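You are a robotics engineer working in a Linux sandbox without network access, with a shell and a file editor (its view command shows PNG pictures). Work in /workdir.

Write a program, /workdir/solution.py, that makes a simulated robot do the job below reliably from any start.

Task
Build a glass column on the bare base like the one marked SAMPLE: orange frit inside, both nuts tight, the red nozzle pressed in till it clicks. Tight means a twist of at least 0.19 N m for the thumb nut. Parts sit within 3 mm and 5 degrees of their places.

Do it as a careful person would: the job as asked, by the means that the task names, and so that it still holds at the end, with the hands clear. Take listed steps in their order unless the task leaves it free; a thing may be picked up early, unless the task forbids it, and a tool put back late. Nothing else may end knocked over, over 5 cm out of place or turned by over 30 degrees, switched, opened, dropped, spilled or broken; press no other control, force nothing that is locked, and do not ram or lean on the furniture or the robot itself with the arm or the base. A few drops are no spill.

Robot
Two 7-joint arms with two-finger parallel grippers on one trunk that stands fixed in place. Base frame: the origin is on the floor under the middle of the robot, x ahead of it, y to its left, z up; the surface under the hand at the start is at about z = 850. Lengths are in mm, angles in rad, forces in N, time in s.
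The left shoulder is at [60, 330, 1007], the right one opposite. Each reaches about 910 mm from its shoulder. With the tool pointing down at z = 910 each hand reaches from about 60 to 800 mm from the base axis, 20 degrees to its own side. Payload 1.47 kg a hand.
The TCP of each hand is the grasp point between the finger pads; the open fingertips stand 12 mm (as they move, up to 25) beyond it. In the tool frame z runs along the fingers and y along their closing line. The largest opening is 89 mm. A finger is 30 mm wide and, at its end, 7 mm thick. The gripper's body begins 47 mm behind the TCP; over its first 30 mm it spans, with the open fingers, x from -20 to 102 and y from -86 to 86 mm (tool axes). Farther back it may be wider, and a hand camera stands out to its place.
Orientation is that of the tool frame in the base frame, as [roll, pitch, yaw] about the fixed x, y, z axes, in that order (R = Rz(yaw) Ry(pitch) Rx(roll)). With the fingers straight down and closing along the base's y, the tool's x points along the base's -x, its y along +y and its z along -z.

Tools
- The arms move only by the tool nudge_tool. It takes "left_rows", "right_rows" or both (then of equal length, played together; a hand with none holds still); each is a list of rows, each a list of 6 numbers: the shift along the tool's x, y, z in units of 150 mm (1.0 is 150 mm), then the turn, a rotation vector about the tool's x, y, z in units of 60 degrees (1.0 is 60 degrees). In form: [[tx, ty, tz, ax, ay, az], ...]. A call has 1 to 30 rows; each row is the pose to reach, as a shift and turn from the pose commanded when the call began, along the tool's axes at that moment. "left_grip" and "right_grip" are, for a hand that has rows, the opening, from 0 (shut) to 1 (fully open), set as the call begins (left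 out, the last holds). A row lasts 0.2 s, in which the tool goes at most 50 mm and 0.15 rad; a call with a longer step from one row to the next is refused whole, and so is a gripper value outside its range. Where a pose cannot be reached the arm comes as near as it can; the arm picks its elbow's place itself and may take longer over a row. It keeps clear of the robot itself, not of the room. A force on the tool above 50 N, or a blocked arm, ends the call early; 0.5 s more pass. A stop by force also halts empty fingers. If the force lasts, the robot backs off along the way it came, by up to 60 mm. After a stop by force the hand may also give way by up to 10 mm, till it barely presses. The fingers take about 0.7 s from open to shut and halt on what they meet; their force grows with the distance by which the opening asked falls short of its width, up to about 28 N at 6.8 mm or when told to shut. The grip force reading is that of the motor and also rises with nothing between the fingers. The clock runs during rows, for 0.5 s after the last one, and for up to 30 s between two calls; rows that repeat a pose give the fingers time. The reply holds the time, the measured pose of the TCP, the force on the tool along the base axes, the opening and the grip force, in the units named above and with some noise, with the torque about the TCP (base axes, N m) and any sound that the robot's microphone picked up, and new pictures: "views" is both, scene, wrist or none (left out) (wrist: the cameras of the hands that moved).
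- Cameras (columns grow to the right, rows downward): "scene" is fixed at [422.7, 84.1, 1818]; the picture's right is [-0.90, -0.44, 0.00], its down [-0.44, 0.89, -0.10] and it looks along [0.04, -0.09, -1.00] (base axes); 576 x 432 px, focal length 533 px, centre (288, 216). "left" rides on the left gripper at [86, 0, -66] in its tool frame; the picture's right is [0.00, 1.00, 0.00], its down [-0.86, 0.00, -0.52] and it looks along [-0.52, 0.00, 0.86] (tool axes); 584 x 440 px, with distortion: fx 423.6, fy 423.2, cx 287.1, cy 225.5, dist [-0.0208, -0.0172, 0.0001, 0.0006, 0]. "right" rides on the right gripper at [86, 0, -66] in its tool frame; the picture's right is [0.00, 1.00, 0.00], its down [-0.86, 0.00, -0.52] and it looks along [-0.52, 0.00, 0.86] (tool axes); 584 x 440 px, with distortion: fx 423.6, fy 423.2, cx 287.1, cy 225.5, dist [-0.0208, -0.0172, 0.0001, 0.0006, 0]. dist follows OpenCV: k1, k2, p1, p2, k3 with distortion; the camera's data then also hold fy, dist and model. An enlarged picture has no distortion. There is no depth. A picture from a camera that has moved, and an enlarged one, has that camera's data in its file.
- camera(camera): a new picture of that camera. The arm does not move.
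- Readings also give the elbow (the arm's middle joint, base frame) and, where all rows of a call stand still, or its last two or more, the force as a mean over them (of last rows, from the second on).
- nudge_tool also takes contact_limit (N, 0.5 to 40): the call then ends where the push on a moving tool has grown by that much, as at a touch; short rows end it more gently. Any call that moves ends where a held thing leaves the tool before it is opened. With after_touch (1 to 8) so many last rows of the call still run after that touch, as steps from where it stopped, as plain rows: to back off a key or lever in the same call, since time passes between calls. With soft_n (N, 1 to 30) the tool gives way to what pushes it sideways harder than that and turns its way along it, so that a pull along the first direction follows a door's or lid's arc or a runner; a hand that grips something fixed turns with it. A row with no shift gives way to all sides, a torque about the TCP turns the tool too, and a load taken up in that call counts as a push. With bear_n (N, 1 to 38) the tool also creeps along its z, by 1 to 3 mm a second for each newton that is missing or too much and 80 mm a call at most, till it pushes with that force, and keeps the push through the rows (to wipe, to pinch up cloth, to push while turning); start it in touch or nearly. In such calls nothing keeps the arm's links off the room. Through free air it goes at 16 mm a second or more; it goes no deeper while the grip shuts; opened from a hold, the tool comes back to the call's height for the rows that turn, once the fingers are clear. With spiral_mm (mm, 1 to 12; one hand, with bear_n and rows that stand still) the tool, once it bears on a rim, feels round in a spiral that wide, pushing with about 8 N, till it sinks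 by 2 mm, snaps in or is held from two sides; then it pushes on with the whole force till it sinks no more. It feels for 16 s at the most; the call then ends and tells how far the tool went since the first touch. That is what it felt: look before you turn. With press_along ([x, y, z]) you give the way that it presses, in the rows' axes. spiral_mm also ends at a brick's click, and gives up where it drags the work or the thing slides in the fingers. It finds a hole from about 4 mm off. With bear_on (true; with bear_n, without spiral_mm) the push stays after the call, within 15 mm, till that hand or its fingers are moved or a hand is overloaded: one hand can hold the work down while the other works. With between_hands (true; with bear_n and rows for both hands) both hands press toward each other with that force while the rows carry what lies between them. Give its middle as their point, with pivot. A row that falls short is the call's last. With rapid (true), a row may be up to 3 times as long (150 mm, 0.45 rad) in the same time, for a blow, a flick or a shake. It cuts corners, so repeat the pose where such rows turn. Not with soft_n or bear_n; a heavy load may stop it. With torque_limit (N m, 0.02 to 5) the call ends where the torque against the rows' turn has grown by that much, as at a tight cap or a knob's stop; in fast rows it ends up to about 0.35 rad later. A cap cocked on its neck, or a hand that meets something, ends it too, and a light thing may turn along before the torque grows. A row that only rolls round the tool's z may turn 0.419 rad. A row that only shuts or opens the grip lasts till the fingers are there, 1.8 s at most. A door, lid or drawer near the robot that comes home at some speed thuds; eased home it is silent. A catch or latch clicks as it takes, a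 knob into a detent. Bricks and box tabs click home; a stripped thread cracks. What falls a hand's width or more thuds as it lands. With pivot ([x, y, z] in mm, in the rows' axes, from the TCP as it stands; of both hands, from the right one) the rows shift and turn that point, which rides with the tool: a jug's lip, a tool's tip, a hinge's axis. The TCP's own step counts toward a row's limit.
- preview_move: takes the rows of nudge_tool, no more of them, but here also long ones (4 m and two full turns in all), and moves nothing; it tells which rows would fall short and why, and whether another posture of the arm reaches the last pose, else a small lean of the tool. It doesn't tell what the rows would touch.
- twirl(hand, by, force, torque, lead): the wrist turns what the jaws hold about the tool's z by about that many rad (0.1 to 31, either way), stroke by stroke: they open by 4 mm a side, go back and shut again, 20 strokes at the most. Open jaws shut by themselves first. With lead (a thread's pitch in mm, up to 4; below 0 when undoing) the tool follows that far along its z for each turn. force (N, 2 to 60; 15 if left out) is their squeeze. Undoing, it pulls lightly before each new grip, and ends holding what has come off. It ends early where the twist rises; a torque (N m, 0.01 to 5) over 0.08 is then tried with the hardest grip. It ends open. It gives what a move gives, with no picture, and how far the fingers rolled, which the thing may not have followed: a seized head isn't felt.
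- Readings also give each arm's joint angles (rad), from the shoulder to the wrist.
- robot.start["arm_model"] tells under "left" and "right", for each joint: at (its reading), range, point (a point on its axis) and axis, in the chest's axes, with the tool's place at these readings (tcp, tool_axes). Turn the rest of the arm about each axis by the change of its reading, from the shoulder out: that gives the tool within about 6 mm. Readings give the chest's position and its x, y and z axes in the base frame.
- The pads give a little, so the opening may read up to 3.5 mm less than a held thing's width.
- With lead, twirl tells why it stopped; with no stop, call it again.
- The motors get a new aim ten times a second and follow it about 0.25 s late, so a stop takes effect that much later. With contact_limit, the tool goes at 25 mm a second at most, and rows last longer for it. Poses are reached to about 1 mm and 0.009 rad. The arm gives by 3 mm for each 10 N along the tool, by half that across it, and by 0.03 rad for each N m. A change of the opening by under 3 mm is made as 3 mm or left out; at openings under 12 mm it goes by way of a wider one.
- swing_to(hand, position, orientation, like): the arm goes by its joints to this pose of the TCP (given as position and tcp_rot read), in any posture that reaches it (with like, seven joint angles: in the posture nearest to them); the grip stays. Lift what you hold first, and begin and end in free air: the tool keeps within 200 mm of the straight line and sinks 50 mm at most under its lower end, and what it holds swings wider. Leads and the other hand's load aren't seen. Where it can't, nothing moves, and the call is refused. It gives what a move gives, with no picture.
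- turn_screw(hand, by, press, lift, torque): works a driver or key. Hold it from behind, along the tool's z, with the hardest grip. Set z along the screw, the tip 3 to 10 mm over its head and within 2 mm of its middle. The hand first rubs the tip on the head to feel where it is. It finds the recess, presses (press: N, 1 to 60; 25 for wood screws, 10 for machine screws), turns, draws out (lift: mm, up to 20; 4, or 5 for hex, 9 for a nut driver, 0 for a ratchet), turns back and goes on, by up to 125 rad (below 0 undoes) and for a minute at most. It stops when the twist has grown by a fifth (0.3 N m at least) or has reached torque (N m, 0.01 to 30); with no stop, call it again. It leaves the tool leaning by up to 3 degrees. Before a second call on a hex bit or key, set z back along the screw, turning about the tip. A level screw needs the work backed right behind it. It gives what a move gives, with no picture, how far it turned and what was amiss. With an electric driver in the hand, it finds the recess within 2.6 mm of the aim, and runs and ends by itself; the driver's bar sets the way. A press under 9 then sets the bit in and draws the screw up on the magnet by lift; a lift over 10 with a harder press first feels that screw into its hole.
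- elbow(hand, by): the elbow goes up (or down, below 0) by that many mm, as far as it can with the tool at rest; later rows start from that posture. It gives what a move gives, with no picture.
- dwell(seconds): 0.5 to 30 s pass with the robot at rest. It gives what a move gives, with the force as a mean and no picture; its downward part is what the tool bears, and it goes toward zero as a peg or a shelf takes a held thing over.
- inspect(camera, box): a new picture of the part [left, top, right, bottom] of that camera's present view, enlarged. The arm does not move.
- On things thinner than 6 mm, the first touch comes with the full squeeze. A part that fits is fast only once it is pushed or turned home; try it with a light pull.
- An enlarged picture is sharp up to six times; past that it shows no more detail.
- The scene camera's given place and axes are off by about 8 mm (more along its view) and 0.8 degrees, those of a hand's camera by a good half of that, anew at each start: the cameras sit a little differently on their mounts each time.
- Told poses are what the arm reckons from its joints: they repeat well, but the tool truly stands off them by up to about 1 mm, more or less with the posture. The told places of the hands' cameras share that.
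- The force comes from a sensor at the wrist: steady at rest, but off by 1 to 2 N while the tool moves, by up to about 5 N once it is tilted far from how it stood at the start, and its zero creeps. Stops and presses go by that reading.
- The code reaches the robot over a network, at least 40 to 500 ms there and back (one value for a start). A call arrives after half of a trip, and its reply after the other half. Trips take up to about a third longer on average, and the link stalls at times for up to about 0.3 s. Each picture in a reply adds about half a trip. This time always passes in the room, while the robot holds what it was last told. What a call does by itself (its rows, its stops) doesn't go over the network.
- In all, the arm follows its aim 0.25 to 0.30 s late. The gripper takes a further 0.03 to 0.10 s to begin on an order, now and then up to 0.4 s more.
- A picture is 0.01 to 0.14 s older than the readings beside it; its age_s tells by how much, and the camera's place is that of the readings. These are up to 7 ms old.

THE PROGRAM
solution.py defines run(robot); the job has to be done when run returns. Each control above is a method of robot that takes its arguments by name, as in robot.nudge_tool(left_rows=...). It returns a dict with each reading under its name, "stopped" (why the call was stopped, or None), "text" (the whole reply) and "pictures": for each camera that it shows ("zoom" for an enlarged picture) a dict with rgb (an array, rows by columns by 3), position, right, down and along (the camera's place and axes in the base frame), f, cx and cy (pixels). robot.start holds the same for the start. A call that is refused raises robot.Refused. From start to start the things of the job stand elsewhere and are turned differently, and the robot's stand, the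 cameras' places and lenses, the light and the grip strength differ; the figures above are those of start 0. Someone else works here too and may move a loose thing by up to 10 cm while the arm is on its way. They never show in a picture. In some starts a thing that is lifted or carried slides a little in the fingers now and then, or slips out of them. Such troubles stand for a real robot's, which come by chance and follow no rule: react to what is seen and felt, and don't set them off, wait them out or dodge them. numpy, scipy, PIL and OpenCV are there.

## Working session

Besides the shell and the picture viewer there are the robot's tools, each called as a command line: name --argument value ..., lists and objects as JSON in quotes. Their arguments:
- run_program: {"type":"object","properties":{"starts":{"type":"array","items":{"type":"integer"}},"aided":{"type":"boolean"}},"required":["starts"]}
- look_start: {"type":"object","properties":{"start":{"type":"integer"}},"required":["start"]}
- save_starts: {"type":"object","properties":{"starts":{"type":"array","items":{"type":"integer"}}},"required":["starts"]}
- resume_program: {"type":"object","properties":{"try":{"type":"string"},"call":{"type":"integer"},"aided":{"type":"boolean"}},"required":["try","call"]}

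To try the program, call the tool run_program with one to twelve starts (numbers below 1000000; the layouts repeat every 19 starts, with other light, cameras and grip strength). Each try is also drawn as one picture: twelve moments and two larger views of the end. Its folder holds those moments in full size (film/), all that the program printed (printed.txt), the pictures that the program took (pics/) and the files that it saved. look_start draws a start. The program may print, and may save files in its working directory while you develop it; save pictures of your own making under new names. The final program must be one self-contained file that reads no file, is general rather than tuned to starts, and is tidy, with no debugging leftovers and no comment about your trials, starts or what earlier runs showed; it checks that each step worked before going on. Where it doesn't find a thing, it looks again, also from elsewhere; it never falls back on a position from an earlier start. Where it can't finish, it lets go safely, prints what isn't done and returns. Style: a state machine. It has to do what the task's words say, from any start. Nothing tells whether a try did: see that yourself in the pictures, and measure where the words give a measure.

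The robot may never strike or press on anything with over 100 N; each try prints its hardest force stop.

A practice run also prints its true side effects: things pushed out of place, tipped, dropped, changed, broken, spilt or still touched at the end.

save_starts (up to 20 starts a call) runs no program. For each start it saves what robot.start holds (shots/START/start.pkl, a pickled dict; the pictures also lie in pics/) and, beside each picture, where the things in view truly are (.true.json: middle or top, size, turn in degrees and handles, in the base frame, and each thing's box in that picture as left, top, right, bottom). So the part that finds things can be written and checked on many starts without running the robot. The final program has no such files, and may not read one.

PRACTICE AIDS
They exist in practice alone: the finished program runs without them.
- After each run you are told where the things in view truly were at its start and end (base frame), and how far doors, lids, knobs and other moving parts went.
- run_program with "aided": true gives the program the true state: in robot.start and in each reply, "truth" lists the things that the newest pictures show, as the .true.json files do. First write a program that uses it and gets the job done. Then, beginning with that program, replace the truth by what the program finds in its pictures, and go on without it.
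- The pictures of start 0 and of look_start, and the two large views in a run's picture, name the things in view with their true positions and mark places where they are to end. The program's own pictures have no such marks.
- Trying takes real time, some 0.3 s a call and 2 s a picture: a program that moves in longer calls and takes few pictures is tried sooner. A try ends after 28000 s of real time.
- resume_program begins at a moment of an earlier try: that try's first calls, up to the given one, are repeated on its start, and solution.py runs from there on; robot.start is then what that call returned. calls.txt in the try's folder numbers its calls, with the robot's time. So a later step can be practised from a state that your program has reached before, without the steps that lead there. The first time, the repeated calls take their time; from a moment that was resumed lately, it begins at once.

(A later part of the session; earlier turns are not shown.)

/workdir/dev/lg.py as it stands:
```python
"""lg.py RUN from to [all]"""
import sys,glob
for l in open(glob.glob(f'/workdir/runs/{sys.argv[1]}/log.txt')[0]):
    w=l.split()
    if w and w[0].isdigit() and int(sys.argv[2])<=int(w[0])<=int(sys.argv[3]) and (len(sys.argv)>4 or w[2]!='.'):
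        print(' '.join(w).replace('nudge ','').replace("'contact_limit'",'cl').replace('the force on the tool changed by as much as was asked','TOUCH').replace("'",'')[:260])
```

```bash
cd /workdir && python3 dev/lg.py 038_start88 560 887 | cut -c1-200 | head -90; echo; python3 dev/lg.py 038_start92 235 330 | cut -c1-200
```

```text
566 1410 part nozzle [639.8 78.6 856.7] tilt 90.0 s 0.57 raw 0.57 err [-1.2 -0.4 -0.3] ttilt 90
569 1421 part nozzle [639.6 78.4 856.7] tilt 90.0 s 0.68 raw 0.68 err [-1.4 -0.6 -0.3] ttilt 90
574 1431 hand nozzle [-19.1 0.1 19.6] moved [-0.1 0.1 -0.7] pitch 0.1 s 0.64 err [-1. -0.5 -0. ] ttilt 90
574 1431 PLAN 7
574 1431 plan left nozzle direct pitch 90 [-19.1 0.1 19.6]
574 1431 INSERT 7
581 1447 hand nozzle [-19. 0.2 20.5] moved [0. 0. 0.9] pitch 0.5 s 0.60 err [-0.9 -0.4 -0.3] ttilt 85
581 1447 base 2 base [ 439.2 -182.4 856. ] tilt 0.0 s 0.47 yaw -73.4 err [-1.8 0.6 -1. ] ttilt 0
592 1469 !! INSERT: the robot refused a call: it found no way there; nothing moved
592 1469 RECOVER 7
593 1470 hand nozzle [-19.1 0.1 20.6] moved [-0.1 -0. 0.1] pitch 0.4 s 0.59 err [-0.7 -0.2 -0.3] ttilt 2
593 1470 PLAN 7
593 1470 plan left nozzle direct pitch 89 [-19.1 0.1 20.6]
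593 1470 INSERT 7
606 1496 hand nozzle [-19.1 0.1 20.8] moved [0. 0. 0.2] pitch -0.0 s 0.62 err [-1.7 -0.3 -0.3] ttilt 85
606 1496 base 2 base [ 439.2 -182.4 856.1] tilt 0.0 s 0.46 yaw -73.3 err [-1.8 0.6 -0.9] ttilt 0
617 1518 !! INSERT: the robot refused a call: it found no way there; nothing moved
617 1518 RECOVER 7
618 1519 hand nozzle [-19.2 0.1 20.8] moved [-0.1 -0. 0. ] pitch 0.3 s 0.62 err [-0.4 -0. 0.4] ttilt 2
618 1519 PLAN 7
618 1519 plan left nozzle relay [405. -45. 856.7] 0 pitch 89 [-19.2 0.1 20.8]
618 1519 SET_DOWN 7
627 1538 hand nozzle [-19.2 0.1 21. ] moved [0. 0. 0.2] pitch 0.1 s 0.65 err [-1.3 -0.1 -0.8] ttilt 90
634 1557 PLAN 7
634 1557 plan left nozzle direct pitch 90 [-19. 0. 20.]
634 1557 PICK 7
637 1567 part nozzle [405. -45.4 856.7] tilt 90.0 s 0.60 raw 0.60 err [-1. -0.4 -0.3] ttilt 90
640 1576 part nozzle [405.1 -45.4 856.7] tilt 90.0 s 0.70 raw 0.70 err [-0.9 -0.4 -0.3] ttilt 90
645 1587 hand nozzle [-19.1 0. 19.4] moved [-0.1 0. -0.8] pitch 0.4 s 0.64 err [-1.2 -0.2 0.6] ttilt 90
645 1587 PLAN 7
645 1587 plan left nozzle direct pitch 90 [-19.1 0. 19.4]
645 1587 INSERT 7
652 1602 hand nozzle [-19.1 0. 19.4] moved [0. 0. 0.] pitch -0.0 s 0.62 err [-0.4 -0.3 0.3] ttilt 86
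652 1602 base 2 base [ 439.3 -182.4 856.1] tilt 0.0 s 0.45 yaw -73.3 err [-1.7 0.6 -0.9] ttilt 0
664 1625 !! INSERT: the robot refused a call: it found no way there; nothing moved
664 1625 RECOVER 7
665 1626 hand nozzle [-19.2 -0. 19.4] moved [-0.1 -0. 0. ] pitch 0.2 s 0.62 err [-1. 0. 0.3] ttilt 2
665 1626 PLAN 7
665 1626 plan left nozzle direct pitch 89 [-19.2 -0. 19.4]
665 1626 INSERT 7
670 1638 !! INSERT: the left hand was stopped in row 9 (left hand): the held thing left the tool; the commanded pose is now the measured one
670 1638 RECOVER 7
671 1639 hand nozzle [-19.2 0. 19.9] moved [0. 0. 0.5] pitch -0.2 s 0.19 err [ -41.6 -100.3 157.3] ttilt 90
671 1639 !! RECOVER: the nozzle is not in the fingers
671 1639 RECOVER 7
672 1641 PLAN 7
672 1641 SEARCH 7
710 1714 base 6 base [ 441. -183. 856.8] tilt 0.0 s 0.39 yaw 106.1 err [-0. -0. -0.2] ttilt 0
710 1714 stock level 849.7 edge 300.0 | base [ 441. -183. 856.8] tilt 0.0 s 0.39 | base [ 550.7 -372.3 855.2] tilt 0.0 s 0.53 | parts board [531.5 119.6 856.8] tilt 0.0 s 0.74 | nozzle [472.4 26.4 856
710 1714 PLAN 7
710 1714 plan left nozzle direct pitch 90 [-19. 0. 20.]
710 1714 PICK 7
717 1737 part nozzle [471.7 26.9 856.7] tilt 90.0 s 0.61 raw 0.61 err [-1.3 -0.1 -0.3] ttilt 90
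720 1746 part nozzle [471.8 27. 856.7] tilt 90.0 s 0.67 raw 0.67 err [-1.2 -0. -0.3] ttilt 90
728 1760 hand nozzle [-18.9 0.1 19.7] moved [-0. 0.1 -0.2] pitch 0.1 s 0.60 err [-1.5 -0. -0.1] ttilt 90
728 1760 PLAN 7
728 1760 plan left nozzle direct pitch 90 [-18.9 0.1 19.7]
728 1760 INSERT 7
737 1777 hand nozzle [-18.9 0. 19.8] moved [ 0. -0. 0.1] pitch -0.0 s 0.60 err [-1.6 -0.7 -0.1] ttilt 86
737 1777 base 2 base [ 439.3 -182.6 856.2] tilt 0.0 s 0.47 yaw 106.7 err [-1.7 0.4 -0.8] ttilt 0
748 1799 !! INSERT: the robot refused a call: it found no way there; nothing moved
748 1799 RECOVER 7
749 1800 hand nozzle [-19.8 0. 19.8] moved [-0.9 -0. 0. ] pitch 0.8 s 0.57 err [-1. 0. 1.] ttilt 2
749 1800 PLAN 7
749 1800 plan left nozzle direct pitch 89 [-19.8 0. 19.8]
749 1800 INSERT 7
761 1824 hand nozzle [-19.8 0. 19.8] moved [0. 0. 0.] pitch -0.3 s 0.61 err [-0.6 -0.2 -0.1] ttilt 86
761 1824 base 2 base [ 439.2 -182.5 856. ] tilt 0.0 s 0.48 yaw 106.7 err [-1.8 0.5 -1. ] ttilt 0
773 1847 !! INSERT: the robot refused a call: it found no way there; nothing moved
773 1847 RECOVER 7
774 1848 hand nozzle [-19.9 0. 19.8] moved [-0.1 -0. 0. ] pitch 0.1 s 0.59 err [-0.6 -0.6 0.9] ttilt 3
774 1848 PLAN 7
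774 1848 plan left nozzle relay [360. 105. 856.7] 0 pitch 89 [-19.9 0. 19.8]
774 1848 SET_DOWN 7
783 1867 hand nozzle [-19.9 0. 19.7] moved [-0. -0. -0.1] pitch -0.1 s 0.59 err [-0.5 0.1 0.7] ttilt 90
790 1883 PLAN 7
790 1883 plan left nozzle direct pitch 90 [-19. 0. 20.]
790 1883 PICK 7
793 1894 part nozzle [360.1 105. 856.7] tilt 90.0 s 0.61 raw 0.61 err [-1.9 0. -0.3] ttilt 90
796 1903 part nozzle [360.3 105.3 856.7] tilt 90.0 s 0.65 raw 0.65 err [-1.7 0.3 -0.3] ttilt 90
804 1917 hand nozzle [-19.6 -0. 19.8] moved [-0. -0. -0.2] pitch -0.0 s 0.60 err [-1.3 -0.2 -0.5] ttilt 90
804 1917 PLAN 7
804 1917 plan left nozzle direct pitch 90 [-19.6 -0. 19.8]
804 1917 INSERT 7
813 1933 hand nozzle [-19.5 0.1 20. ] moved [0. 0.2 0.2] pitch 0.1 s 0.62 err [-1.1 0.1 -0.1] ttilt 86
813 1933 base 2 base [ 439.2 -182.4 856.1] tilt 0.0 s 0.45 yaw 106.8 err [-1.8 0.6 -0.9] ttilt 0
823 1953 hand nozzle [-19.7 0. 20. ] moved [-0.2 -0.1 -0. ] pitch 0.0 s 0.58 err [-0.4 -0.2 -0.2] ttilt 1
823 1953 base 3 base [ 439.2 -182.4 856.1] tilt 0.0 s 0.45 yaw 106.8 err [-1.8 0.6 -0.9] ttilt 0
852 2021 !! INSERT: the left hand was stopped in row 2 (left hand): TOUCH; the commanded pose now lies on the rows line, as far along as the tool got
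852 2021 RECOVER 7

237 415 base 2 base [ 439.7 -151.9 855.3] tilt 0.0 s 0.43 yaw -87.7 err [-0.3 -0.9 -1.7] ttilt 0
237 415 check frit [ 439.5 -151.4 902.2] tilt 0.0 s 0.53 off [-0.5 -0.2 -0.1] err [-0.5 -0.4 -1.8] ttilt 0
237 415 PLAN 4
237 415 plan right inlet block direct pitch 0 [-0. 0. 23.6]
237 415 PICK 4
240 421 part inlet block [ 597.7 -170.4 860.8] tilt 0.0 s 0.62 raw 0.62 err [-1.3 -1.4 -1.2] ttilt 0
244 429 part inlet block [ 598.4 -168.7 860.8] tilt 4.8 s 0.44 raw 0.44 err [-0.6 0.3 -1.2] ttilt 0
249 438 hand inlet block [-1.4 -0.3 27. ] moved [-1.3 -0.3 2.9] pitch -2.8 s 0.63 err [-1.8 -0.4 -4.6] ttilt 1
249 438 PLAN 4
249 438 plan right inlet block direct pitch 3 [-1.4 -0.3 27. ]
249 438 INSERT 4
257 451 hand inlet block [-1.4 -0.4 26.9] moved [ 0. -0.1 -0.1] pitch 0.3 s 0.65 err [-0.9 -1.9 -4.1] ttilt 5
257 451 base 2 base [ 439.8 -152.3 855.7] tilt 0.0 s 0.40 yaw -88.8 err [-0.2 -1.3 -1.3] ttilt 0
261 458 hand inlet block [-1.4 -0.4 26.9] moved [ 0. -0. 0.] pitch 0.1 s 0.66 err [-1.5 -2. -4.3] ttilt 5
261 458 base 3 base [ 439.7 -152.3 855.5] tilt 0.0 s 0.39 yaw -88.6 err [-0.3 -1.3 -1.5] ttilt 0
270 477 CHECK 4
275 484 base 2 base [ 439.7 -152.1 855.5] tilt 0.0 s 0.39 yaw -87.9 err [-0.3 -1.1 -1.5] ttilt 0
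275 484 check inlet block [ 439. -152.1 973. ] tilt 0.0 s 0.59 off [-0.1 -0.7 -2.5] err [-1. -1.1 -4. ] ttilt 0
275 484 !! CHECK: the inlet block does not sit in its place
275 484 RECOVER 4
275 484 PLAN 4
275 484 plan right inlet block direct pitch 0 [-0. 0. 23.6]
275 484 PICK 4
278 489 part inlet block [ 439.9 -153.1 972.1] tilt 0.0 s 0.70 raw 0.70 err [-0.1 -2.1 -4.9] ttilt 0
282 493 part inlet block [ 439.9 -153.2 972.1] tilt 0.0 s 0.69 raw 0.69 err [-0.1 -2.2 -4.9] ttilt 0
290 504 hand inlet block [-0.1 -0. 23.6] moved [ 0. -0. 0.5] pitch -0.7 s 0.66 err [ 0.3 -2.7 -5. ] ttilt 0
290 504 PLAN 4
290 504 plan right inlet block direct pitch 1 [-0.1 -0. 23.6]
290 504 INSERT 4
297 515 hand inlet block [-0.1 0. 23.7] moved [-0. 0. 0.1] pitch -0.3 s 0.65 err [-0.1 -2.7 -5.4] ttilt 0
297 515 base 2 base [ 439.8 -152.4 855.6] tilt 0.0 s 0.41 yaw -88.8 err [-0.2 -1.4 -1.4] ttilt 0
301 521 hand inlet block [ 0.2 -0.1 22.6] moved [ 0.3 -0.1 -1.1] pitch -1.1 s 0.70 err [ 0.1 -2.7 -4.2] ttilt 1
301 521 base 3 base [ 439.8 -152.4 855.5] tilt 0.0 s 0.39 yaw -88.8 err [-0.2 -1.4 -1.5] ttilt 0
309 540 CHECK 4
314 547 base 2 base [ 439.6 -151.9 855.4] tilt 0.0 s 0.39 yaw -87.7 err [-0.4 -0.9 -1.6] ttilt 0
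314 547 check inlet block [ 439.1 -152.3 973.1] tilt 0.0 s 0.61 off [ 0.4 -0.5 -2.4] err [-0.9 -1.3 -3.9] ttilt 0
314 547 PLAN 5
314 547 plan right thumb nut direct pitch 0 [-0. 0. 20.9]
314 547 PICK 5
317 553 part thumb nut [441.8 51. 856.8] tilt 0.0 s 0.77 raw 0.77 err [-0.2 -1. -1.2] ttilt 0
321 562 part thumb nut [442.7 51.7 856.8] tilt 0.0 s 0.68 raw 0.68 err [ 0.7 -0.3 -1.2] ttilt 0
329 573 hand thumb nut [-0.5 0. 24.1] moved [-0.1 0. 2.6] pitch 0.5 s 0.62 err [-0.2 -1.2 -3.8] ttilt 0
329 573 PLAN 5
329 573 plan right thumb nut direct pitch -0 [-0.5 0. 24.1]
329 573 INSERT 5
```

```bash
cd /workdir && grep -h "stock\|!!" runs/038_start89/log.txt | tr -s ' ' | sed 's/tilt/t/g' | cut -c1-620; cat src/70_plan.py
```

```text
 49 87 stock level 850.0 edge 165.0 | base [ 604.3 -222.2 856.7] t 0.0 s 0.61 | base [0. 0. 0.] t 0.0 s 0.00 | parts board [603. 115.1 857.2] t 0.0 s 0.54 | outlet block [0. 0. 0.] t 0.0 s 0.00 | seal ring [475.6 79.1 854.8] t 0.0 s 0.81 | glass tube [586.6 -6.6 893. ] t 0.0 s 0.30 | frit [621.3 211.6 856.7] t 90.0 s 0.55 | inlet block [645.6 -78.1 861.7] t 0.0 s 0.66 | thumb nut [ 437.9 -180.1 857.7] t 0.0 s 0.79 | thumb nut [502.6 132.1 858.5] t 0.0 s 0.72 | nozzle [0. 0. 0.] t 0.0 s 0.00
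 89 191 stock level 850.0 edge 165.0 | base [ 604. -222.3 856.6] t 0.0 s 0.53 | base [0. 0. 0.] t 0.0 s 0.00 | parts board [603.2 115.1 857.2] t 0.0 s 0.53 | outlet block [498.8 -71.1 865.5] t 0.0 s 0.43 | seal ring [475.6 79.1 854.8] t 0.0 s 0.81 | glass tube [586.4 -7.2 893.1] t 0.0 s 0.28 | frit [621.5 211.7 856.7] t 90.0 s 0.52 | inlet block [645.3 -78.1 861.9] t 0.0 s 0.67 | thumb nut [ 438.1 -180. 857.3] t 0.0 s 0.79 | thumb nut [502.6 132.1 858.3] t 0.0 s 0.73 | nozzle [0. 0. 0.] t 0.0 s 0.00
487 1257 stock level 850.0 edge 165.0 | base [ 603.9 -222.3 857. ] t 0.0 s 0.51 | base [0. 0. 0.] t 0.0 s 0.00 | parts board [601.1 115.1 857.8] t 0.0 s 0.63 | nozzle [0. 0. 0.] t 0.0 s 0.00
487 1257 !! SEARCH: the nozzle is nowhere to be seen
529 1338 stock level 850.0 edge 165.0 | base [ 603.8 -222.3 857. ] t 0.0 s 0.48 | base [0. 0. 0.] t 0.0 s 0.00 | parts board [601. 115.1 858. ] t 0.0 s 0.64 | nozzle [0. 0. 0.] t 0.0 s 0.00
529 1338 !! SEARCH: the nozzle is nowhere to be seen
575 1424 stock level 850.0 edge 165.0 | base [ 604. -222.7 857. ] t 0.0 s 0.00 | base [0. 0. 0.] t 0.0 s 0.00 | parts board [600.8 115. 858.2] t 0.0 s 0.63 | nozzle [0. 0. 0.] t 0.0 s 0.00
575 1424 !! SEARCH: the base is nowhere to be seen
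617 1509 stock level 850.0 edge 165.0 | base [ 604.1 -222.2 856.8] t 0.0 s 0.00 | base [0. 0. 0.] t 0.0 s 0.00 | parts board [601. 115.2 858. ] t 0.0 s 0.65 | nozzle [712. -51. 865.7] t 0.0 s 0.62
617 1509 !! SEARCH: the base is nowhere to be seen
663 1596 stock level 850.0 edge 165.0 | base [ 597.6 -226.9 857. ] t 0.0 s 0.00 | base [0. 0. 0.] t 0.0 s 0.00 | parts board [601. 114.9 856.9] t 0.0 s 0.55 | nozzle [712. -51. 865.7] t 0.0 s 0.00
663 1596 !! SEARCH: the base is nowhere to be seen
704 1675 stock level 850.0 edge 165.0 | base [ 604.1 -222.8 856.8] t 0.0 s 0.00 | base [0. 0. 0.] t 0.0 s 0.00 | parts board [601.2 115.1 858. ] t 0.0 s 0.68 | nozzle [712.4 -51.2 865.6] t 0.0 s 0.71
704 1675 !! SEARCH: the base is nowhere to be seen
750 1762 stock level 850.0 edge 165.0 | base [ 603.9 -222.1 857. ] t 0.0 s 0.52 | base [0. 0. 0.] t 0.0 s 0.00 | parts board [601.2 115.1 858. ] t 0.0 s 0.63 | nozzle [712.7 -51.6 865.6] t 0.0 s 0.74
963 2271 !! The column is built.


# ---------------------------------------------------------------------------
# Choosing a hand, a grip and a place to take a part to.
# ---------------------------------------------------------------------------

@dataclasses.dataclass
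class Transfer:
    arm: Arm
    load: Load
    source: np.ndarray      # the part's pose where it is taken
    goal: np.ndarray        # the part's pose where it is to rest
    direct: bool            # onto the column, rather than to a better place on the bench


@functools.lru_cache(maxsize=None)
def grips(kind):
    """Ways to hold the kind, each with its cost, the cheapest first."""
    tip, ways = tip_reach(kind.width), []

    def add(cost, position, rotation, width=kind.width):
        ways.append((cost, Load(kind, pose(position, rotation), width=width)))

    for degrees in range(-175, 181, 5):
        pitch = degrees * DEG
        rotation = turn(-pitch * Y) @ turn(np.pi * X)
        up = rotation[:, 2]
        cost = 3 * abs(pitch) + 2 * (pitch != 0) + (pitch < 0)
        if degrees in (0, 20, -20, 35, -35, 50, -50, 60, 75, 90):
            low_corner = np.array([-15 * np.sign(pitch), 0, tip])
            pinch = np.array([-10 * np.sign(pitch), 0, tip - 5])
            for rank, level in enumerate(kind.tip_levels):
                add(cost + rank, pinch + ((low_corner - pinch) @ up - level) * up, rotation)
        for aside, depth in lattice((0, -10, 10), (5, 2)):
            add(cost + 13 - depth, (aside, 0, tip - depth) - (kind.tip_levels[0] + 5) * up, rotation)
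    if not kind.round:      # a block that lies on its side is taken by its thickness
        slab = kind.solid.pieces[0]
        for roll, pitch, end in lattice((-90, 90), (0, -25, 25, -45, 45), (-29, 29)):
            rotation = turn(pitch * DEG * Y) @ turn(roll * DEG * X)
            pinched = slab.middle + (end, -3 * np.sign(roll), 0)
            add(20 + abs(pitch) / 10, tip * Z - rotation @ pinched, rotation, 2 * slab.half[2])
    return sorted(ways, key=lambda way: way[0])


def variants(kind, place):
    """The poses that leave a thing of that kind looking the same."""
    if not kind.round:
        return [place, place @ turning(np.pi * Z)]
    place = place @ turning(azimuth_of(place[2, :3]) * Z) if abs(place[2, 2]) < 0.99 else place
    return [place @ turning(flip * Y) @ turning(spin * DEG * Z)
            for flip in (0, np.pi)[:1 + kind.reversible] for spin in range(0, 360, 15)]


class Planner:
    """Weighs transfers of one part against the bench as it is now."""

    def __init__(self, bench, arms, part, fitting):
        self.bench, self.arms, self.part, self.fitting = bench, arms, part, fitting
        self.kind = part.kind
        self.relief = bench.relief(without=[part])
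        self.surroundings = bench.relief(without=[part, bench.host(fitting)])

    def roomy_opening(self, arm, load, tool):
        """The widest opening round the part that leaves the fingers room."""
        def gap(extra):
            return self.relief.gaps(arm.bulk(tool, load.width + extra))[0]

        enough = min(gap(0) - 0.3, 1)
        return load.width + next((extra for extra in (14, 10, 7) if gap(extra + 4) > enough), 4)

    def wariness(self, tool):
        """What it costs to go about it in a way that has failed before."""
        misses = [step_between(mishap, tool) for mishap in self.bench.mishaps]
        return sum(4 * np.exp(-(length(miss[:2]) / 60) ** 2 - (length(miss[3:]) / 0.3) ** 2)
                   for miss in misses)

    def rod_cost(self, points):
        """What it costs to come near the rods, or worse, to be wedged between the nuts on them."""
        x, y, z = apply(inverse(self.bench.base.pose), points).T
        apart = np.hypot(abs(x) - ROD_X, y)[z < ROD_TOP + 1].min(initial=50)
        return 4 * max(NUT.width / 2 + 4 - apart, 0) if self.kind is NOZZLE else 0.7 * max(7 - apart, 0)

    def pick_cost(self, arm, load, tool):
        return (arm.reach.strain(backed_off(tool)) / 10 + self.wariness(tool)
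                + self.relief.crowding(arm.free_way(tool, load.width + 5)))

    def set_down_cost(self, arm, load, tool):
        return self.pick_cost(arm, load, shifted(tool, 4 * Z) if arm.load else tool)

    def insert_cost(self, arm, load, tool):
        low = shifted(tool, (self.fitting.slide if arm.load else self.fitting.release) * Z)
        shut, opened = (arm.bulk(low, load.width + extra) for extra in (0, 6))
        if load.width != self.kind.width or self.relief.gaps(shut)[0] < 0:
            return np.inf
        return (arm.reach.strain(arm.raised(tool, load.width, load)) + self.wariness(tool)
                + self.rod_cost(opened) + self.surroundings.crowding(opened))

    def cheapest(self, arm, load, places, cost):
        """The least cost of holding the part so at one of the places, and that place."""
        tools = np.array(places) @ inverse(load.pose)
        lowest = tools[:, 2, 3] + (tools[:, 2, :3] @ hand(round(load.width)).corners.T).min(1)
        above = lowest > self.bench.level - (6 if arm.load else 1.5)
        tools, places = tools[above], np.array(places)[above]
        strains = arm.reach.strain(tools) + 3 * abs(tools[:, 2, 1])
        least, best = np.inf, None
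        for index in np.argsort(strains):
            total = strains[index] + (cost(arm, load, tools[index]) if strains[index] < least else 0)
            if total < least:
                least, best = total, places[index]
        return least, best

    def best(self, sources, goals, direct):
        """The cheapest transfer from one of the sources, or else from the hand, to one of the goals."""
        holds = ([(cost, load, arm) for cost, load in grips(self.kind) for arm in self.arms]
                 if sources else [(0, arm.load, arm) for arm in self.arms if arm.load])
        least, best = np.inf, None
        for cost, load, arm in holds:
            if cost >= least:
                break
            picking, source = self.cheapest(arm, load, sources, self.pick_cost) if sources else (0, None)
            if cost + picking < least:
                putting, goal = self.cheapest(arm, load, goals,
                                              self.insert_cost if direct else self.set_down_cost)
                if cost + picking + putting < least:
                    least, best = cost + picking + putting, Transfer(arm, load, source, goal, direct)
        return best

    def free_spots(self):
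        """The roomiest places on the bench that both hands reach."""
        level = self.bench.level
        room = cv2.distanceTransform(np.uint8(self.relief.layers[1] < level + 1), cv2.DIST_L2, 5)
        spots = lattice(self.bench.near_edge + np.arange(60, 300, 15), np.arange(-240, 241, 15), [level])
        farthest = np.max([length(flat(spots - arm.reach.shoulder)) for arm in self.arms], axis=0)
        room = room[tuple(Relief.GRID.cells(spots).astype(int).T)]
        worth = (np.minimum(room, 70) - 0.5 * np.maximum(farthest - 620, 0)
                 - 1000 * (room < self.kind.solid.radius + 3))
        return spots[np.argsort(-worth)[:3]]

    def resting_places(self, tilt):
        """Poses on the free spots, tilted by that rotation vector or by its opposite."""
        height = -apply(turning(tilt), self.kind.solid.corners)[:, 2].min()
        return [pose(spot + height * Z, turn(yaw * DEG * Z) @ turn(side * tilt))
                for spot in self.free_spots for yaw in range(0, 360, 30) for side in (-1, 1)]

    def to_column(self, sources):
        return self.best(sources, variants(self.kind, self.bench.seat(self.fitting)), True)

    def to_bench(self, sources):
        """Stand the part up, or lean it so that it falls that way; else lay it half way there."""
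        tilts = [0 * X, 90 * DEG * Y] if self.kind.round else [0 * X, 50 * DEG * X, 90 * DEG * Y]
        if self.kind is NOZZLE:     # it hardly stands on its stem
            tilts.reverse()
        transfers = (self.best(sources, self.resting_places(tilt), False) for tilt in tilts)
        return next(filter(None, transfers), None)

    def choose(self, regrip=False):
        held = any(arm.load for arm in self.arms)
        sources = [] if held else variants(self.kind, self.part.pose)
        return (regrip and self.to_bench(sources)) or self.to_column(sources) or self.to_bench(sources)
```

```bash
cd /workdir && cat src/30_views.py src/40_calib.py src/45_near.py
```

```text
# ---------------------------------------------------------------------------
# Pictures, and fitting shapes to them.
# ---------------------------------------------------------------------------

# Ranges of lightness, redness and blueness, see View.shades.
COLOURS = {
    "bench": ((-0.22, 0.16), (-0.022, 0.3), (-0.2, 0.045)),
    "glass": ((-0.3, 0.03), (-0.09, -0.016), (-0.05, 0.075)),
    "grey": ((-0.2, 0.16), (-0.1, -0.01), (0.075, 0.22)),
    "white": ((0.13, 2), (-0.1, 0.03), (0.03, 0.22)),
    "slate": ((-1.2, -0.25), (-0.24, -0.075), (0.1, 0.34)),
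    "black": ((-4, -0.56), (-0.09, 0.09), (-0.12, 0.22)),
    "blue": ((-2, 0.1), (-2, -0.15), (0.36, 2)),
    "red": ((-3, -0.3), (0.45, 3), (-0.25, 0.3)),
    "orange": ((-2, 0.2), (0.3, 0.95), (-3, -0.38)),
}
GRAIN = 64
MOUNT = pose((86.4, 0, -66.2), turn(-0.5433 * Y) @ turn(np.pi / 2 * Z))     # a camera's usual seat


def blur(image, sigma):
    return cv2.GaussianBlur(np.asarray(image, np.float32), (0, 0), sigma)


def dilate(image, radius):
    disc = cv2.getStructuringElement(cv2.MORPH_ELLIPSE, (2 * radius + 1,) * 2)
    return cv2.dilate(image, disc)


def sample(image, pixels):
    return cv2.remap(image, pixels.astype(np.float32), None, cv2.INTER_LINEAR)


def fill_hull(image, pixels, value):
    outline = cv2.convexHull(np.int32(np.round(16 * np.clip(pixels, -2e4, 2e4))))
    cv2.fillConvexPoly(image, outline, float(value), shift=4)


class Camera:
    """What is learned about a camera: how it is off its told place, and its colour cast."""

    def __init__(self):
        self.mount = MOUNT              # its told pose in the tool frame
        self.offset = np.zeros(3)       # from the told TCP to where the camera's told place puts it
        self.correction = np.eye(4)     # from its told pose to its true one
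        self.bench_tint = np.zeros(3)


class View:
    """One picture, undistorted, with the place that it was taken from."""

    def __init__(self, picture, camera, told_tcp=None, covers=()):
        self.camera, self.told_tcp = camera, told_tcp
        self.covers = covers        # the hulls of the fingers and their load, in the tool frame
        self.lens = np.array([[picture["f"], 0, picture["cx"] - 0.5],
                              [0, picture.get("fy", picture["f"]), picture["cy"] - 0.5],
                              [0, 0, 1]])
        self.rgb = np.ascontiguousarray(picture["rgb"], np.uint8)
        if picture.get("dist") is not None:
            self.rgb = cv2.undistort(self.rgb, self.lens, np.array(picture["dist"], float))
        axes = np.c_[picture["right"], picture["down"], picture["along"]]
        self.told = pose(picture["position"], turn(turn_vector(axes)))
        self.size = np.array(self.rgb.shape[1::-1])

    @property
    def pose(self):
        return self.told @ self.camera.correction

    @property
    def tool(self):
        return self.told @ inverse(self.camera.mount)

    def project(self, points):
        seen = apply(inverse(self.pose), points) @ self.lens.T
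        return seen[..., :2] / np.maximum(seen[..., 2:], 1.0)

    def pixel_mm(self, point):
        return max(apply(inverse(self.pose), point)[2], 1.0) / self.lens[0, 0]

    def planes(self, pixels, normals):
        """For lines in the picture, the normals of their planes through the camera."""
        return unit(np.c_[normals, -(normals * pixels).sum(1)] @ self.lens)

    def silhouette(self, hulls, margin):
        image = np.zeros(self.rgb.shape[:2], np.uint8)
        for corners in hulls:
            if apply(inverse(self.pose), corners)[:, 2].min() > 5:
                fill_hull(image, self.project(corners), 1)
        return dilate(image, margin) > 0

    def clear(self):
        """The pixels that show the room rather than the hand."""
        covered = self.silhouette([apply(self.tool, corners) for corners in self.covers], 7)
        return np.pad(~covered[3:-3, 3:-3], 3)

    def uncovered(self):
        """The same view, for looking at what is in the hand."""
        view = copy.copy(self)
        view.clear = np.pad(np.ones_like(self.clear)[3:-3, 3:-3], 3)
        return view

    def shows(self, pixels):
        columns, rows = np.moveaxis(np.clip(pixels, 0, self.size - 1).astype(int), -1, 0)
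        return self.clear[rows, columns]

    def slopes(self):
        """The colour gradients along columns and rows; the picture's grain counts as GRAIN."""
        smooth = blur(self.rgb, 0.7)
        across, down = cv2.Scharr(smooth, -1, 1, 0), cv2.Scharr(smooth, -1, 0, 1)
        scale = GRAIN / float(max(np.median(length(across[::3, ::3])), 8))
        return np.int16(across * scale), np.int16(down * scale)

    def contrast(self, pixels, across):
        """For rows of pixels, the slope across their edges, and how clearly it is an edge's."""
        dx, dy = (sample(slope, pixels) / np.float32(GRAIN) for slope in self.slopes)
        cos, sin = across.T[..., None, None].astype(np.float32)
        strength = length(dx * cos + dy * sin)
        return strength, np.maximum(strength - 2 * length(dy * cos - dx * sin) - 0.5, 0)

    def shades(self):
        """Lightness, redness and blueness against the bench nearby, as thousandths of logarithms."""
        colour = np.log(blur(self.rgb, 0.8) + 8) - self.camera.bench_tint.astype(np.float32)
        light = colour.mean(-1, keepdims=True)
        bench = length(colour - light)[..., None] < 0.035
        level = np.percentile(light[bench] if bench.mean() > 0.03 else light, 70)
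        bench = (bench & (abs(light - level) < 0.35)).astype(np.float32)
        coarse = cv2.resize(np.dstack([bench * (colour - level), bench]), None, fx=0.125, fy=0.125,
                            interpolation=cv2.INTER_AREA)
        coarse = blur(coarse, 3.5) + 0.05 * blur(coarse, 12)
        colour -= level + cv2.resize(coarse[..., :3] / (coarse[..., 3:] + 1e-3), tuple(self.size))
        red, green, blue = np.moveaxis(colour, -1, 0)
        return np.int16(np.rint(1000 * np.dstack([green, red - green, blue - green])))

    def mask(self, colour):
        low, high = 1000 * np.array(COLOURS[colour], float).T
        return (cv2.inRange(self.shades, low, high) > 0) & self.clear


@dataclasses.dataclass
class Match:
    """Points of a shape, each paired with the plane of sight in which it was seen."""
    view: View
    points: np.ndarray
    planes: np.ndarray
    weights: np.ndarray

    def terms(self, place, slack):
        """Misses in mm, their weights, and their derivatives by the thing's and camera's pose."""
        camera = self.view.pose
        world = apply(place, self.points)
        local = apply(inverse(camera), world)
        planes = self.planes @ camera[:3, :3].T
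        miss = (self.planes * local).sum(1)
        pixel = self.view.pixel_mm(place[:3, 3])
        weights = self.weights / (1 + (miss / max(slack, 0.5 * pixel)) ** 2) ** 2
        return (miss, weights / (0.03 + 0.1 * pixel) ** 2,
                np.c_[planes, np.cross(world - place[:3, 3], planes)],
                -np.c_[self.planes, np.cross(local, self.planes)])


def visible_edges(solid, place, view):
    return solid.edges(apply(inverse(place), view.pose[:3, 3]))


def project_edges(view, points, directions, place):
    """The pixels of edge points, and the directions across their edges in the picture."""
    pixels = view.project(apply(place, points))
    along = unit(view.project(apply(place, points + 0.1 * directions)) - pixels)
    return pixels, along[:, ::-1] * [1, -1]


def match_edges(view, points, directions, place, span):
    """Pair edge points with the nearest clear edge in the picture, up to span mm across."""
    pixels, across = project_edges(view, points, directions, place)
    span = min(max(span / view.pixel_mm(place[:3, 3]), 1.2), 100)
    offsets = np.arange(-int(span) - 2, int(span) + 3)
    strength, clarity = view.contrast(pixels[:, None] + offsets[:, None] * across[:, None], across)
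    before, here, after = strength[:, :-2], strength[:, 1:-1], strength[:, 2:]
    found = offsets[1:-1] + 0.5 * (after - before) / np.maximum(2 * here - before - after, 1e-6)
    clarity = clarity[:, 1:-1] * (here >= np.maximum(before, after))
    nearness = np.exp(-np.minimum((found / span) ** 2, 50))
    best = np.arange(len(points)), np.argmax(nearness * clarity / (clarity + 8), axis=1)
    weights = (nearness * clarity / (clarity + 1))[best] * view.shows(pixels)
    seen = pixels + np.clip(found[best], -2 * span, 2 * span)[:, None] * across
    return Match(view, points, view.planes(seen, across), weights / len(points))


def leeway(across, height, tilt, spin):
    """How firmly a fit is held to its first guess: the inverse variances of a pose."""
    return np.diag(1 / np.array([across, across, height, tilt, tilt, spin]) ** 2)


def improve(place, matches, slack, guess, firmness):
    """One robust least-squares step toward the matches."""
    normal, pull = firmness.copy(), firmness @ step_between(guess, place)
    for match in matches:
        miss, weights, slope, _ = match.terms(place, slack)
        normal += slope.T * weights @ slope
        pull += slope.T @ (weights * miss)
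    return nudged(place, -np.linalg.solve(normal, pull))


def edge_counts(solid, place, view):
    """How many of the shape's edge points are found, are in the picture, and face the camera."""
    points, directions = visible_edges(solid, place, view)
    found = match_edges(view, points, directions, place, 0.6).weights.sum()
    return len(points) * np.array([found, view.shows(view.project(apply(place, points))).mean(), 1])


def edge_support(solid, place, views):
    """The share of the shape's edges that the pictures show."""
    counts = np.reshape([edge_counts(solid, place, view) for view in views], (-1, 3))
    found, shown, _ = (counts / counts[:, 2:]).sum(0)
    return found / max(shown, 0.3)


def fit_edges(solid, guess, views, firmness, span=2.5):
    """The pose near the guess that lays the shape's edges on the pictures', and its support."""
    place = guess
    for stage in np.geomspace(span, 0.5, 3):
        edges = [visible_edges(solid, place, view) for view in views]
        for _ in range(3):
            matches = [match_edges(view, *edge, place, stage) for view, edge in zip(views, edges)]
            for _ in range(2):
                place = improve(place, matches, 0.7 * stage, guess, firmness)
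    return place, edge_support(solid, place, views)


def scan_edges(solid, guess, views, shifts):
    """The guess after that shift at which most of its edges meet some, and a rough score."""
    scores = np.zeros(len(shifts))
    for view in views:
        points, directions = visible_edges(solid, guess, view)
        across = project_edges(view, points, directions, guess)[1]
        pixels = view.project(apply(guess, points)[:, None] + shifts)
        clarity = view.contrast(pixels, across)[1] * view.shows(pixels)
        scores += (clarity / (clarity + 2)).mean(0) / len(views)
    return shifted(guess, shifts[scores.argmax()]), scores.max()


# ---------------------------------------------------------------------------
# Calibration of the cameras.
# ---------------------------------------------------------------------------

def calibrate_mount(views):
    """Tell how a camera's told places follow from the told poses of its hand."""
    camera = views[0].camera
    slopes = np.vstack([np.c_[view.told[:3, :3], np.eye(3)] for view in views])
    misses = np.concatenate([(view.told @ inverse(MOUNT))[:3, 3] - view.told_tcp for view in views])
    step = np.linalg.solve(slopes.T @ slopes + np.diag([1, 1, 0, 0, 0, 0]), slopes.T @ misses)
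    camera.mount, camera.offset = MOUNT @ pose(step[:3]), step[3:]


def finger_outline(opening):
    """The straight edges of the open fingers that a hand camera sees against the bench."""
    half, tip = opening / 2, tip_reach(opening)
    ends = [((-15, half, tip - 13), (-15, half, tip - 6)),
            ((-10, half, tip - 1), (10, half, tip - 1)),
            ((16, half + 7, tip - 13), (16, half + 7, tip - 5))]
    lines = np.vstack([segment(np.multiply(a, mirror), np.multiply(b, mirror), 0.5)
                       for a, b in ends for mirror in ((1, 1, 1), (1, -1, 1))])
    return lines[:, :3], lines[:, 3:]


def calibrate_on_fingers(views, opening):
    """Seat a hand camera by its own fingers, which are what stays dark in all its pictures."""
    camera = views[0].camera
    brightest = np.sort([view.rgb.mean(-1) for view in views], axis=0)[-2:].mean(0)
    dark, light = np.percentile(brightest, [4, 40])
    cutout = np.clip(2 * (brightest - dark) / (light - dark) - 0.5, 0, 1)
    view = View({"rgb": np.dstack([255 * cutout] * 3), "f": 1, "cx": 0, "cy": 0,
                 **dict(zip(("right", "down", "along", "position"), camera.mount[:3].T))}, camera)
    view.lens = views[0].lens
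    camera.correction, tool = np.eye(4), np.eye(4)
    for span in (16, 16, 12, 8, 6, 4, 2, 1, 0.5):
        match = match_edges(view, *finger_outline(opening), tool, span)
        for _ in range(3):
            tool = improve(tool, [match], span, np.eye(4), leeway(10, 10, 0.004, 0.004))
    camera.correction = inverse(camera.mount) @ inverse(tool) @ camera.mount
    return match


def calibrate_colour(views):
    """The bench makes up most of what is bright in the pictures."""
    colours = np.log(np.vstack([view.rgb[::4, ::4].reshape(-1, 3) for view in views]) + 8.0)
    light = colours.mean(1, keepdims=True)
    tints = (colours - light)[light[:, 0] > np.percentile(light, 55)]
    tint = np.median(tints[tints[:, 2] < np.percentile(tints[:, 2], 70)], axis=0)
    views[0].camera.bench_tint = np.median(tints[abs(tints - tint).max(1) < 0.04], axis=0)


def match_middle(thing, view, span):
    pixels, whole = colour_patch(thing.kind, thing.middle, view)
    centre = pixels.mean(0) if len(pixels) else np.zeros(2)
    return Match(view, np.zeros((2, 3)), view.planes(centre, np.eye(2)),
                 np.full(2, 0.1 * (len(pixels) > 0 and whole.all())))


def match_shape(thing, view, span):
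    return match_edges(view, *visible_edges(thing.kind.solid, thing.pose, view), thing.pose, span)


def calibrate_on_things(things, views, finger_matches, matcher, spans):
    """Refine the hand cameras' seats and the things' poses together."""
    cameras = [match.view.camera for match in finger_matches]
    count = 6 * (len(cameras) + len(things))
    for span in spans:
        pairs = [(match, None) for match in finger_matches]
        pairs += [(matcher(thing, view, span), index) for index, thing in enumerate(things)
                  for view in views_of(thing.kind, thing.middle, views, len(views))]
        for _ in range(2):
            normal = np.kron(np.eye(count // 6), leeway(5, 5, 0.1, 0.1))
            pull = np.zeros(count)
            for match, index in pairs:
                place = np.eye(4) if index is None else things[index].pose
                miss, weights, by_thing, slope = match.terms(place, span)
                columns = 6 * cameras.index(match.view.camera) + np.arange(6)
                if index is not None:
                    columns = np.r_[columns, 6 * (len(cameras) + index) + np.arange(6)]
                    slope = np.c_[slope, by_thing]
                normal[np.ix_(columns, columns)] += slope.T * weights @ slope
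                pull[columns] += slope.T @ (weights * miss)
            steps = -np.linalg.solve(normal, pull).reshape(-1, 6)
            for camera, step in zip(cameras, steps):
                camera.correction = camera.correction @ pose(step[:3], turn(step[3:]))
            for thing, step in zip(things, steps[len(cameras):]):
                thing.pose = nudged(thing.pose, step)


def calibrate(bench, views_by_hand, openings):
    """Calibrate the hand cameras on their fingers, then on colour patches, then on edges."""
    for views in views_by_hand:
        calibrate_mount(views)
        calibrate_colour(views)
    finger_matches = list(map(calibrate_on_fingers, views_by_hand, openings))
    views = sum(views_by_hand, [])
    patches = [Thing(kind, pose(spot)) for kind, count in ((FRIT, 1), (NOZZLE, 1), (NUT, 3), (INLET, 1))
               for spot in colour_spots(kind, views, bench.level)[:count]]
    calibrate_on_things(patches, views, finger_matches, match_middle, (8, 5, 3, 2))
    bench.take_stock(views)
    things = [thing for thing in (bench.base, bench.board, *bench.loose)
              if thing.score and thing.kind is not TUBE]
    calibrate_on_things(things, views, finger_matches, match_shape, (2, 1, 0.7, 0.5))
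    feet = [np.vstack(thing.hulls())[:, 2].min() for thing in things]
    off = np.median([foot - bench.level for foot in feet if abs(foot - bench.level) < 8] + [0])
    bench.level += float(off * off ** 2 / (off ** 2 + 6))       # a millimetre or two is mostly noise


# ---------------------------------------------------------------------------
# Looking from close by at things whose places are roughly known.
# ---------------------------------------------------------------------------

def track(solid, guess, views, may_turn):
    """Roughly where a thing is now that may have been pushed a little over the bench."""
    shifts = lattice(*[np.arange(-7, 7.1)] * 2, [0])
    yaws = (0, -3, 3, -6, 6, -9, 9) if may_turn else (0,)
    scans = [scan_edges(solid, nudged(guess, np.r_[0, 0, 0, yaw * DEG * Z]), views, shifts)
             for yaw in yaws]
    return max(scans, key=lambda scan: scan[1])[0]


def right_way_up(kind, place, views):
    """The pose, or else the one upside down: the main piece of a part looks the same in both."""
    def evidence(place):
        return sum(edge_counts(kind.solid, place, view) @ (1, -0.3, 0) for view in views) / len(views)

    over = place @ pose(2 * kind.solid.pieces[0].corners.mean(0), turn(np.pi * X))
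    over = refit(kind, over, views).pose
    return over if not kind.reversible and evidence(over) > evidence(place) + 4 else place


def fit_in_hand(load, view):
    """A held thing's pose in the tool frame. It can only slide and turn between the pads.

    One picture hardly tells its distance, so a slide is taken to be as nearly plumb as may be.
    """
    tool, solid, views = view.tool, load.kind.solid, [view.uncovered()]
    held, closing, axes = tool @ load.pose, tool[:3, 1], np.kron(np.eye(2), tool[:3, :3])
    firmness = axes @ np.diag(1 / np.array([1.0, 0.3, 1.0, 0.003, 0.03, 0.003]) ** 2) @ axes.T
    pinch = apply(inverse(load.pose), np.clip(load.middle, -10, (10, 0, tip_reach(load.width) - 5)))

    def ray(place):
        return unit(place[:3, 3] - view.pose[:3, 3])

    def fit(guess):
        depth = np.r_[ray(guess), 0, 0, 0]
        return fit_edges(solid, guess, views, firmness + 20 * np.outer(depth, depth), 1.5)

    def slide(place):
        return apply(place, pinch) - apply(held, pinch)

    def likelihood(place, score):
        return (score - 0.04 * length(flat(slide(place)))
                - 0.3 * abs(slide(place) @ ray(held)) / solid.radius)

    slides = lattice(np.arange(-14, 14.1, 0.5), (-5, 0, 5)) @ [np.cross(ray(held), closing), ray(held)]
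    scans = sorted((scan_edges(solid, nudged(held, np.r_[0, 0, 0, pitch * DEG * closing]), views, slides)
                    for pitch in range(-24, 25, 6)), key=lambda scan: -scan[1])
    place, score = fit(held)
    sideways = ray(place) * (10, 10, 1)
    kept = shifted(place, -ray(place) * (slide(place) @ sideways) / (ray(place) @ sideways)), score
    seen, _ = max([kept] + [fit(guess) for guess, _ in scans[:3]], key=lambda fit: fit[1])
    slid = max((fit(shifted(seen, depth * ray(seen))) for depth in range(-10, 11)),
               key=lambda fit: likelihood(*fit))
    place, score = slid if likelihood(*slid) > likelihood(*kept) + 0.03 else kept
    return dataclasses.replace(load, pose=inverse(tool) @ place, score=score)


def fit_on_host(fitting, host, views):
    """The part at its seat, or wherever it has stuck on the way down to it."""
    kind = fitting.kind
    seat = host @ pose(fitting.seat)
    heights = lattice([0], [0], np.arange(-6 if kind is NUT else 0, fitting.entry + 1))
    guesses = [scan_edges(kind.solid, seat, views, heights)]
    if kind is RING:        # it can hang askew on the top of the spigot
        perches = [seat @ turning(azimuth * DEG * Z) @ pose((tilt / 10, 0, 11), turn(tilt * DEG * Y))
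                   for azimuth, tilt in lattice(range(0, 360, 15), range(13, 60, 9))]
        scans = [scan_edges(kind.solid, perch, views, lattice(*[(-1, 0, 1)] * 3)) for perch in perches]
        guesses += sorted(scans, key=lambda scan: -scan[1])[:3]
    seated = refit(kind, seat, views, 1.5)
    stuck = max((refit(kind, guess, views, 1.5) for guess, _ in guesses), key=lambda thing: thing.score)
    seen = stuck if stuck.score > seated.score + 0.03 else seated
    return Thing(kind, right_way_up(kind, seen.pose, views), seen.score)
```

```bash
cd /workdir && cat dev/off.py; ls runs/038_start89/pics | head -5; python3 dev/lg.py 038_start88 575 593 a | cut -c1-200
```

```text
"""Offline access to a recorded run."""
exec(open('/workdir/dev/common.py').read())
exec(open('/workdir/dev/hooks.py').read()); print=_print
_S0=pickle.load(open('/workdir/shots/0/start.pkl','rb'))
class Run:
    def __init__(s,name):
        s.dir=glob.glob(f'/workdir/runs/{name}')[0]; r,s.snaps=pickle.load(open(s.dir+'/rec.pkl','rb')); s.rep={n:d for n,_,_,d in r}; s.calls={n:(a,k) for n,a,k,_ in r}
        F=sorted(glob.glob(s.dir+'/pics/*.png'),key=lambda f:int(f.split('/')[-1].split('_')[0])); N=[n for n,a,_,d in r if d['pictures'] and a!='start']; s.files=dict(zip(N[::-1],F[::-1]))
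    def job(s,call):
        n=max(k for k in s.snaps if k<=call and (k>0 or len(s.snaps)==1)) if any(0<k<=call for k in s.snaps) else min(k for k in s.snaps if k>0)
        class R: start=s.rep[n]
        return _restore(R,s.snaps[n])[0]
    def pic(s,call):
        side,p=next(iter(s.rep[call]['pictures'].items())); return side,dict(p,rgb=np.array(Image.open(s.files[call]).convert('RGB')))
    def view(s,call,j=None):
        j=j or s.job(call); side,p=s.pic(call); arm=j.arms[side=='right']; d=s.rep[call]
        return View(p,arm.camera,np.array(d[side+'_position']),fingers(round(d[side+'_grip_width'])).hulls(np.eye(4))+(arm.load.hulls() if arm.load else []))
    def looks(s,a,b): return [n for n in range(a,b+1) if n in s.rep and s.rep[n]['pictures'] and 'scene' not in s.rep[n]['pictures']]
def support_image(v,so,T,mm=None,size=500,c=None):
    c=T[:3,3] if c is None else c; mm=mm or so.radius*1.25
    r=mm/v.pixel_mm(c); uv=v.project(c); k=size/2/r
    M=np.array([[k,0,size/2-k*uv[0]],[0,k,size*.38-k*uv[1]]])
    im=cv2.warpAffine(v.rgb,M,(size,int(size*.76)),flags=cv2.INTER_CUBIC)
    P,D=visible_edges(so,T,v); w=match_edges(v,P,D,T,.6).weights*len(P); px=v.project(apply(T,P))
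    for p,a,sh in zip(px@M[:,:2].T+M[:,2],w,v.shows(px)):
        if abs(p).max()<5000 and sh: cv2.circle(im,tuple(int(round(x*16)) for x in p),16,(0,255,0) if a>.4 else (255,0,255),-1,cv2.LINE_AA,4)
    return im
000_left.json
000_left.png
000_right.json
000_right.png
000_scene.json
575 1435 . l 12 p [660.0, 74.0, 1050.3] F [-0.7, 0.3, -1.1] Mz -0.04 w 13.6 16.6
576 1440 . l 17 p [439.7, -136.9, 1049.4] F [-0.4, 0.2, -1.0] Mz -0.01 w 13.6 16.1
577 1441 . swing l 0 p [439.2, -138.2, 1052.0] F [-0.7, -0.1, -0.8] Mz -0.02 w 13.6 16.3
578 1442 . l 1 {views: wrist} p [439.4, -137.9, 1052.1] F [-0.7, -0.1, -0.8] Mz -0.02 w 13.6 17.1
579 1445 . l 9 p [442.8, -228.4, 1051.0] F [-0.7, 0.0, -0.6] Mz -0.01 w 13.6 16.6
580 1446 . swing l 0 p [441.9, -228.7, 1051.6] F [-0.5, 0.1, -1.1] Mz -0.01 w 13.6 16.6
581 1447 . l 1 {views: wrist} p [441.9, -228.6, 1051.8] F [-0.7, 0.0, -0.8] Mz -0.01 w 13.6 16.6
581 1447 hand nozzle [-19. 0.2 20.5] moved [0. 0. 0.9] pitch 0.5 s 0.60 err [-0.9 -0.4 -0.3] ttilt 85
581 1447 base 2 base [ 439.2 -182.4 856. ] tilt 0.0 s 0.47 yaw -73.4 err [-1.8 0.6 -1. ] ttilt 0
582 1451 . l 9 p [461.9, -148.3, 1054.8] F [-0.8, -0.4, -1.1] Mz -0.04 w 13.6 16.8
583 1452 . swing l 0 p [460.7, -149.5, 1059.9] F [-1.0, -0.1, -0.7] Mz -0.06 w 13.6 17.4
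584 1455 . l 9 p [473.1, -92.4, 1055.2] F [-0.8, -0.5, -0.6] Mz -0.04 w 13.6 16.5
585 1456 . swing l 0 p [472.1, -93.1, 1060.2] F [-0.8, -0.4, -0.8] Mz -0.06 w 13.6 16.9
586 1459 . l 9 p [481.6, -84.2, 1041.0] F [-0.8, -0.4, -0.9] Mz -0.04 w 13.6 16.5
587 1460 . l 1 p [482.9, -83.3, 1050.5] F [-0.7, -0.4, -1.3] Mz -0.05 w 13.6 16.6
588 1462 . swing l 0 p [480.7, -84.0, 1051.0] F [-1.1, -0.6, -1.1] Mz -0.06 w 13.6 16.7
589 1465 . l 9 p [472.4, -120.7, 1062.3] F [-0.7, 0.1, -1.2] Mz -0.07 w 13.6 16.8
590 1466 . swing l 0 p [470.9, -121.1, 1065.2] F [-0.9, -0.3, -1.4] Mz -0.01 w 13.6 16.8
591 1469 . l 9 p [427.4, -176.9, 1059.0] F [-0.6, 0.0, -1.3] Mz -0.02 w 13.6 17.1 { as far as the arm can: row 9 (row 9: the arm would meet the other arm; short by 9.0 mm and 0.052 rad)}
592 1469 !! INSERT: the robot refused a call: it found no way there; nothing moved
592 1469 RECOVER 7
593 1470 . l 1 {views: wrist} p [427.5, -176.9, 1059.1] F [-0.6, 0.0, -1.3] Mz -0.02 w 13.6 16.5
593 1470 hand nozzle [-19.1 0.1 20.6] moved [-0.1 -0. 0.1] pitch 0.4 s 0.59 err [-0.7 -0.2 -0.3] ttilt 2
593 1470 PLAN 7
593 1470 plan left nozzle direct pitch 89 [-19.1 0.1 20.6]
593 1470 INSERT 7
```

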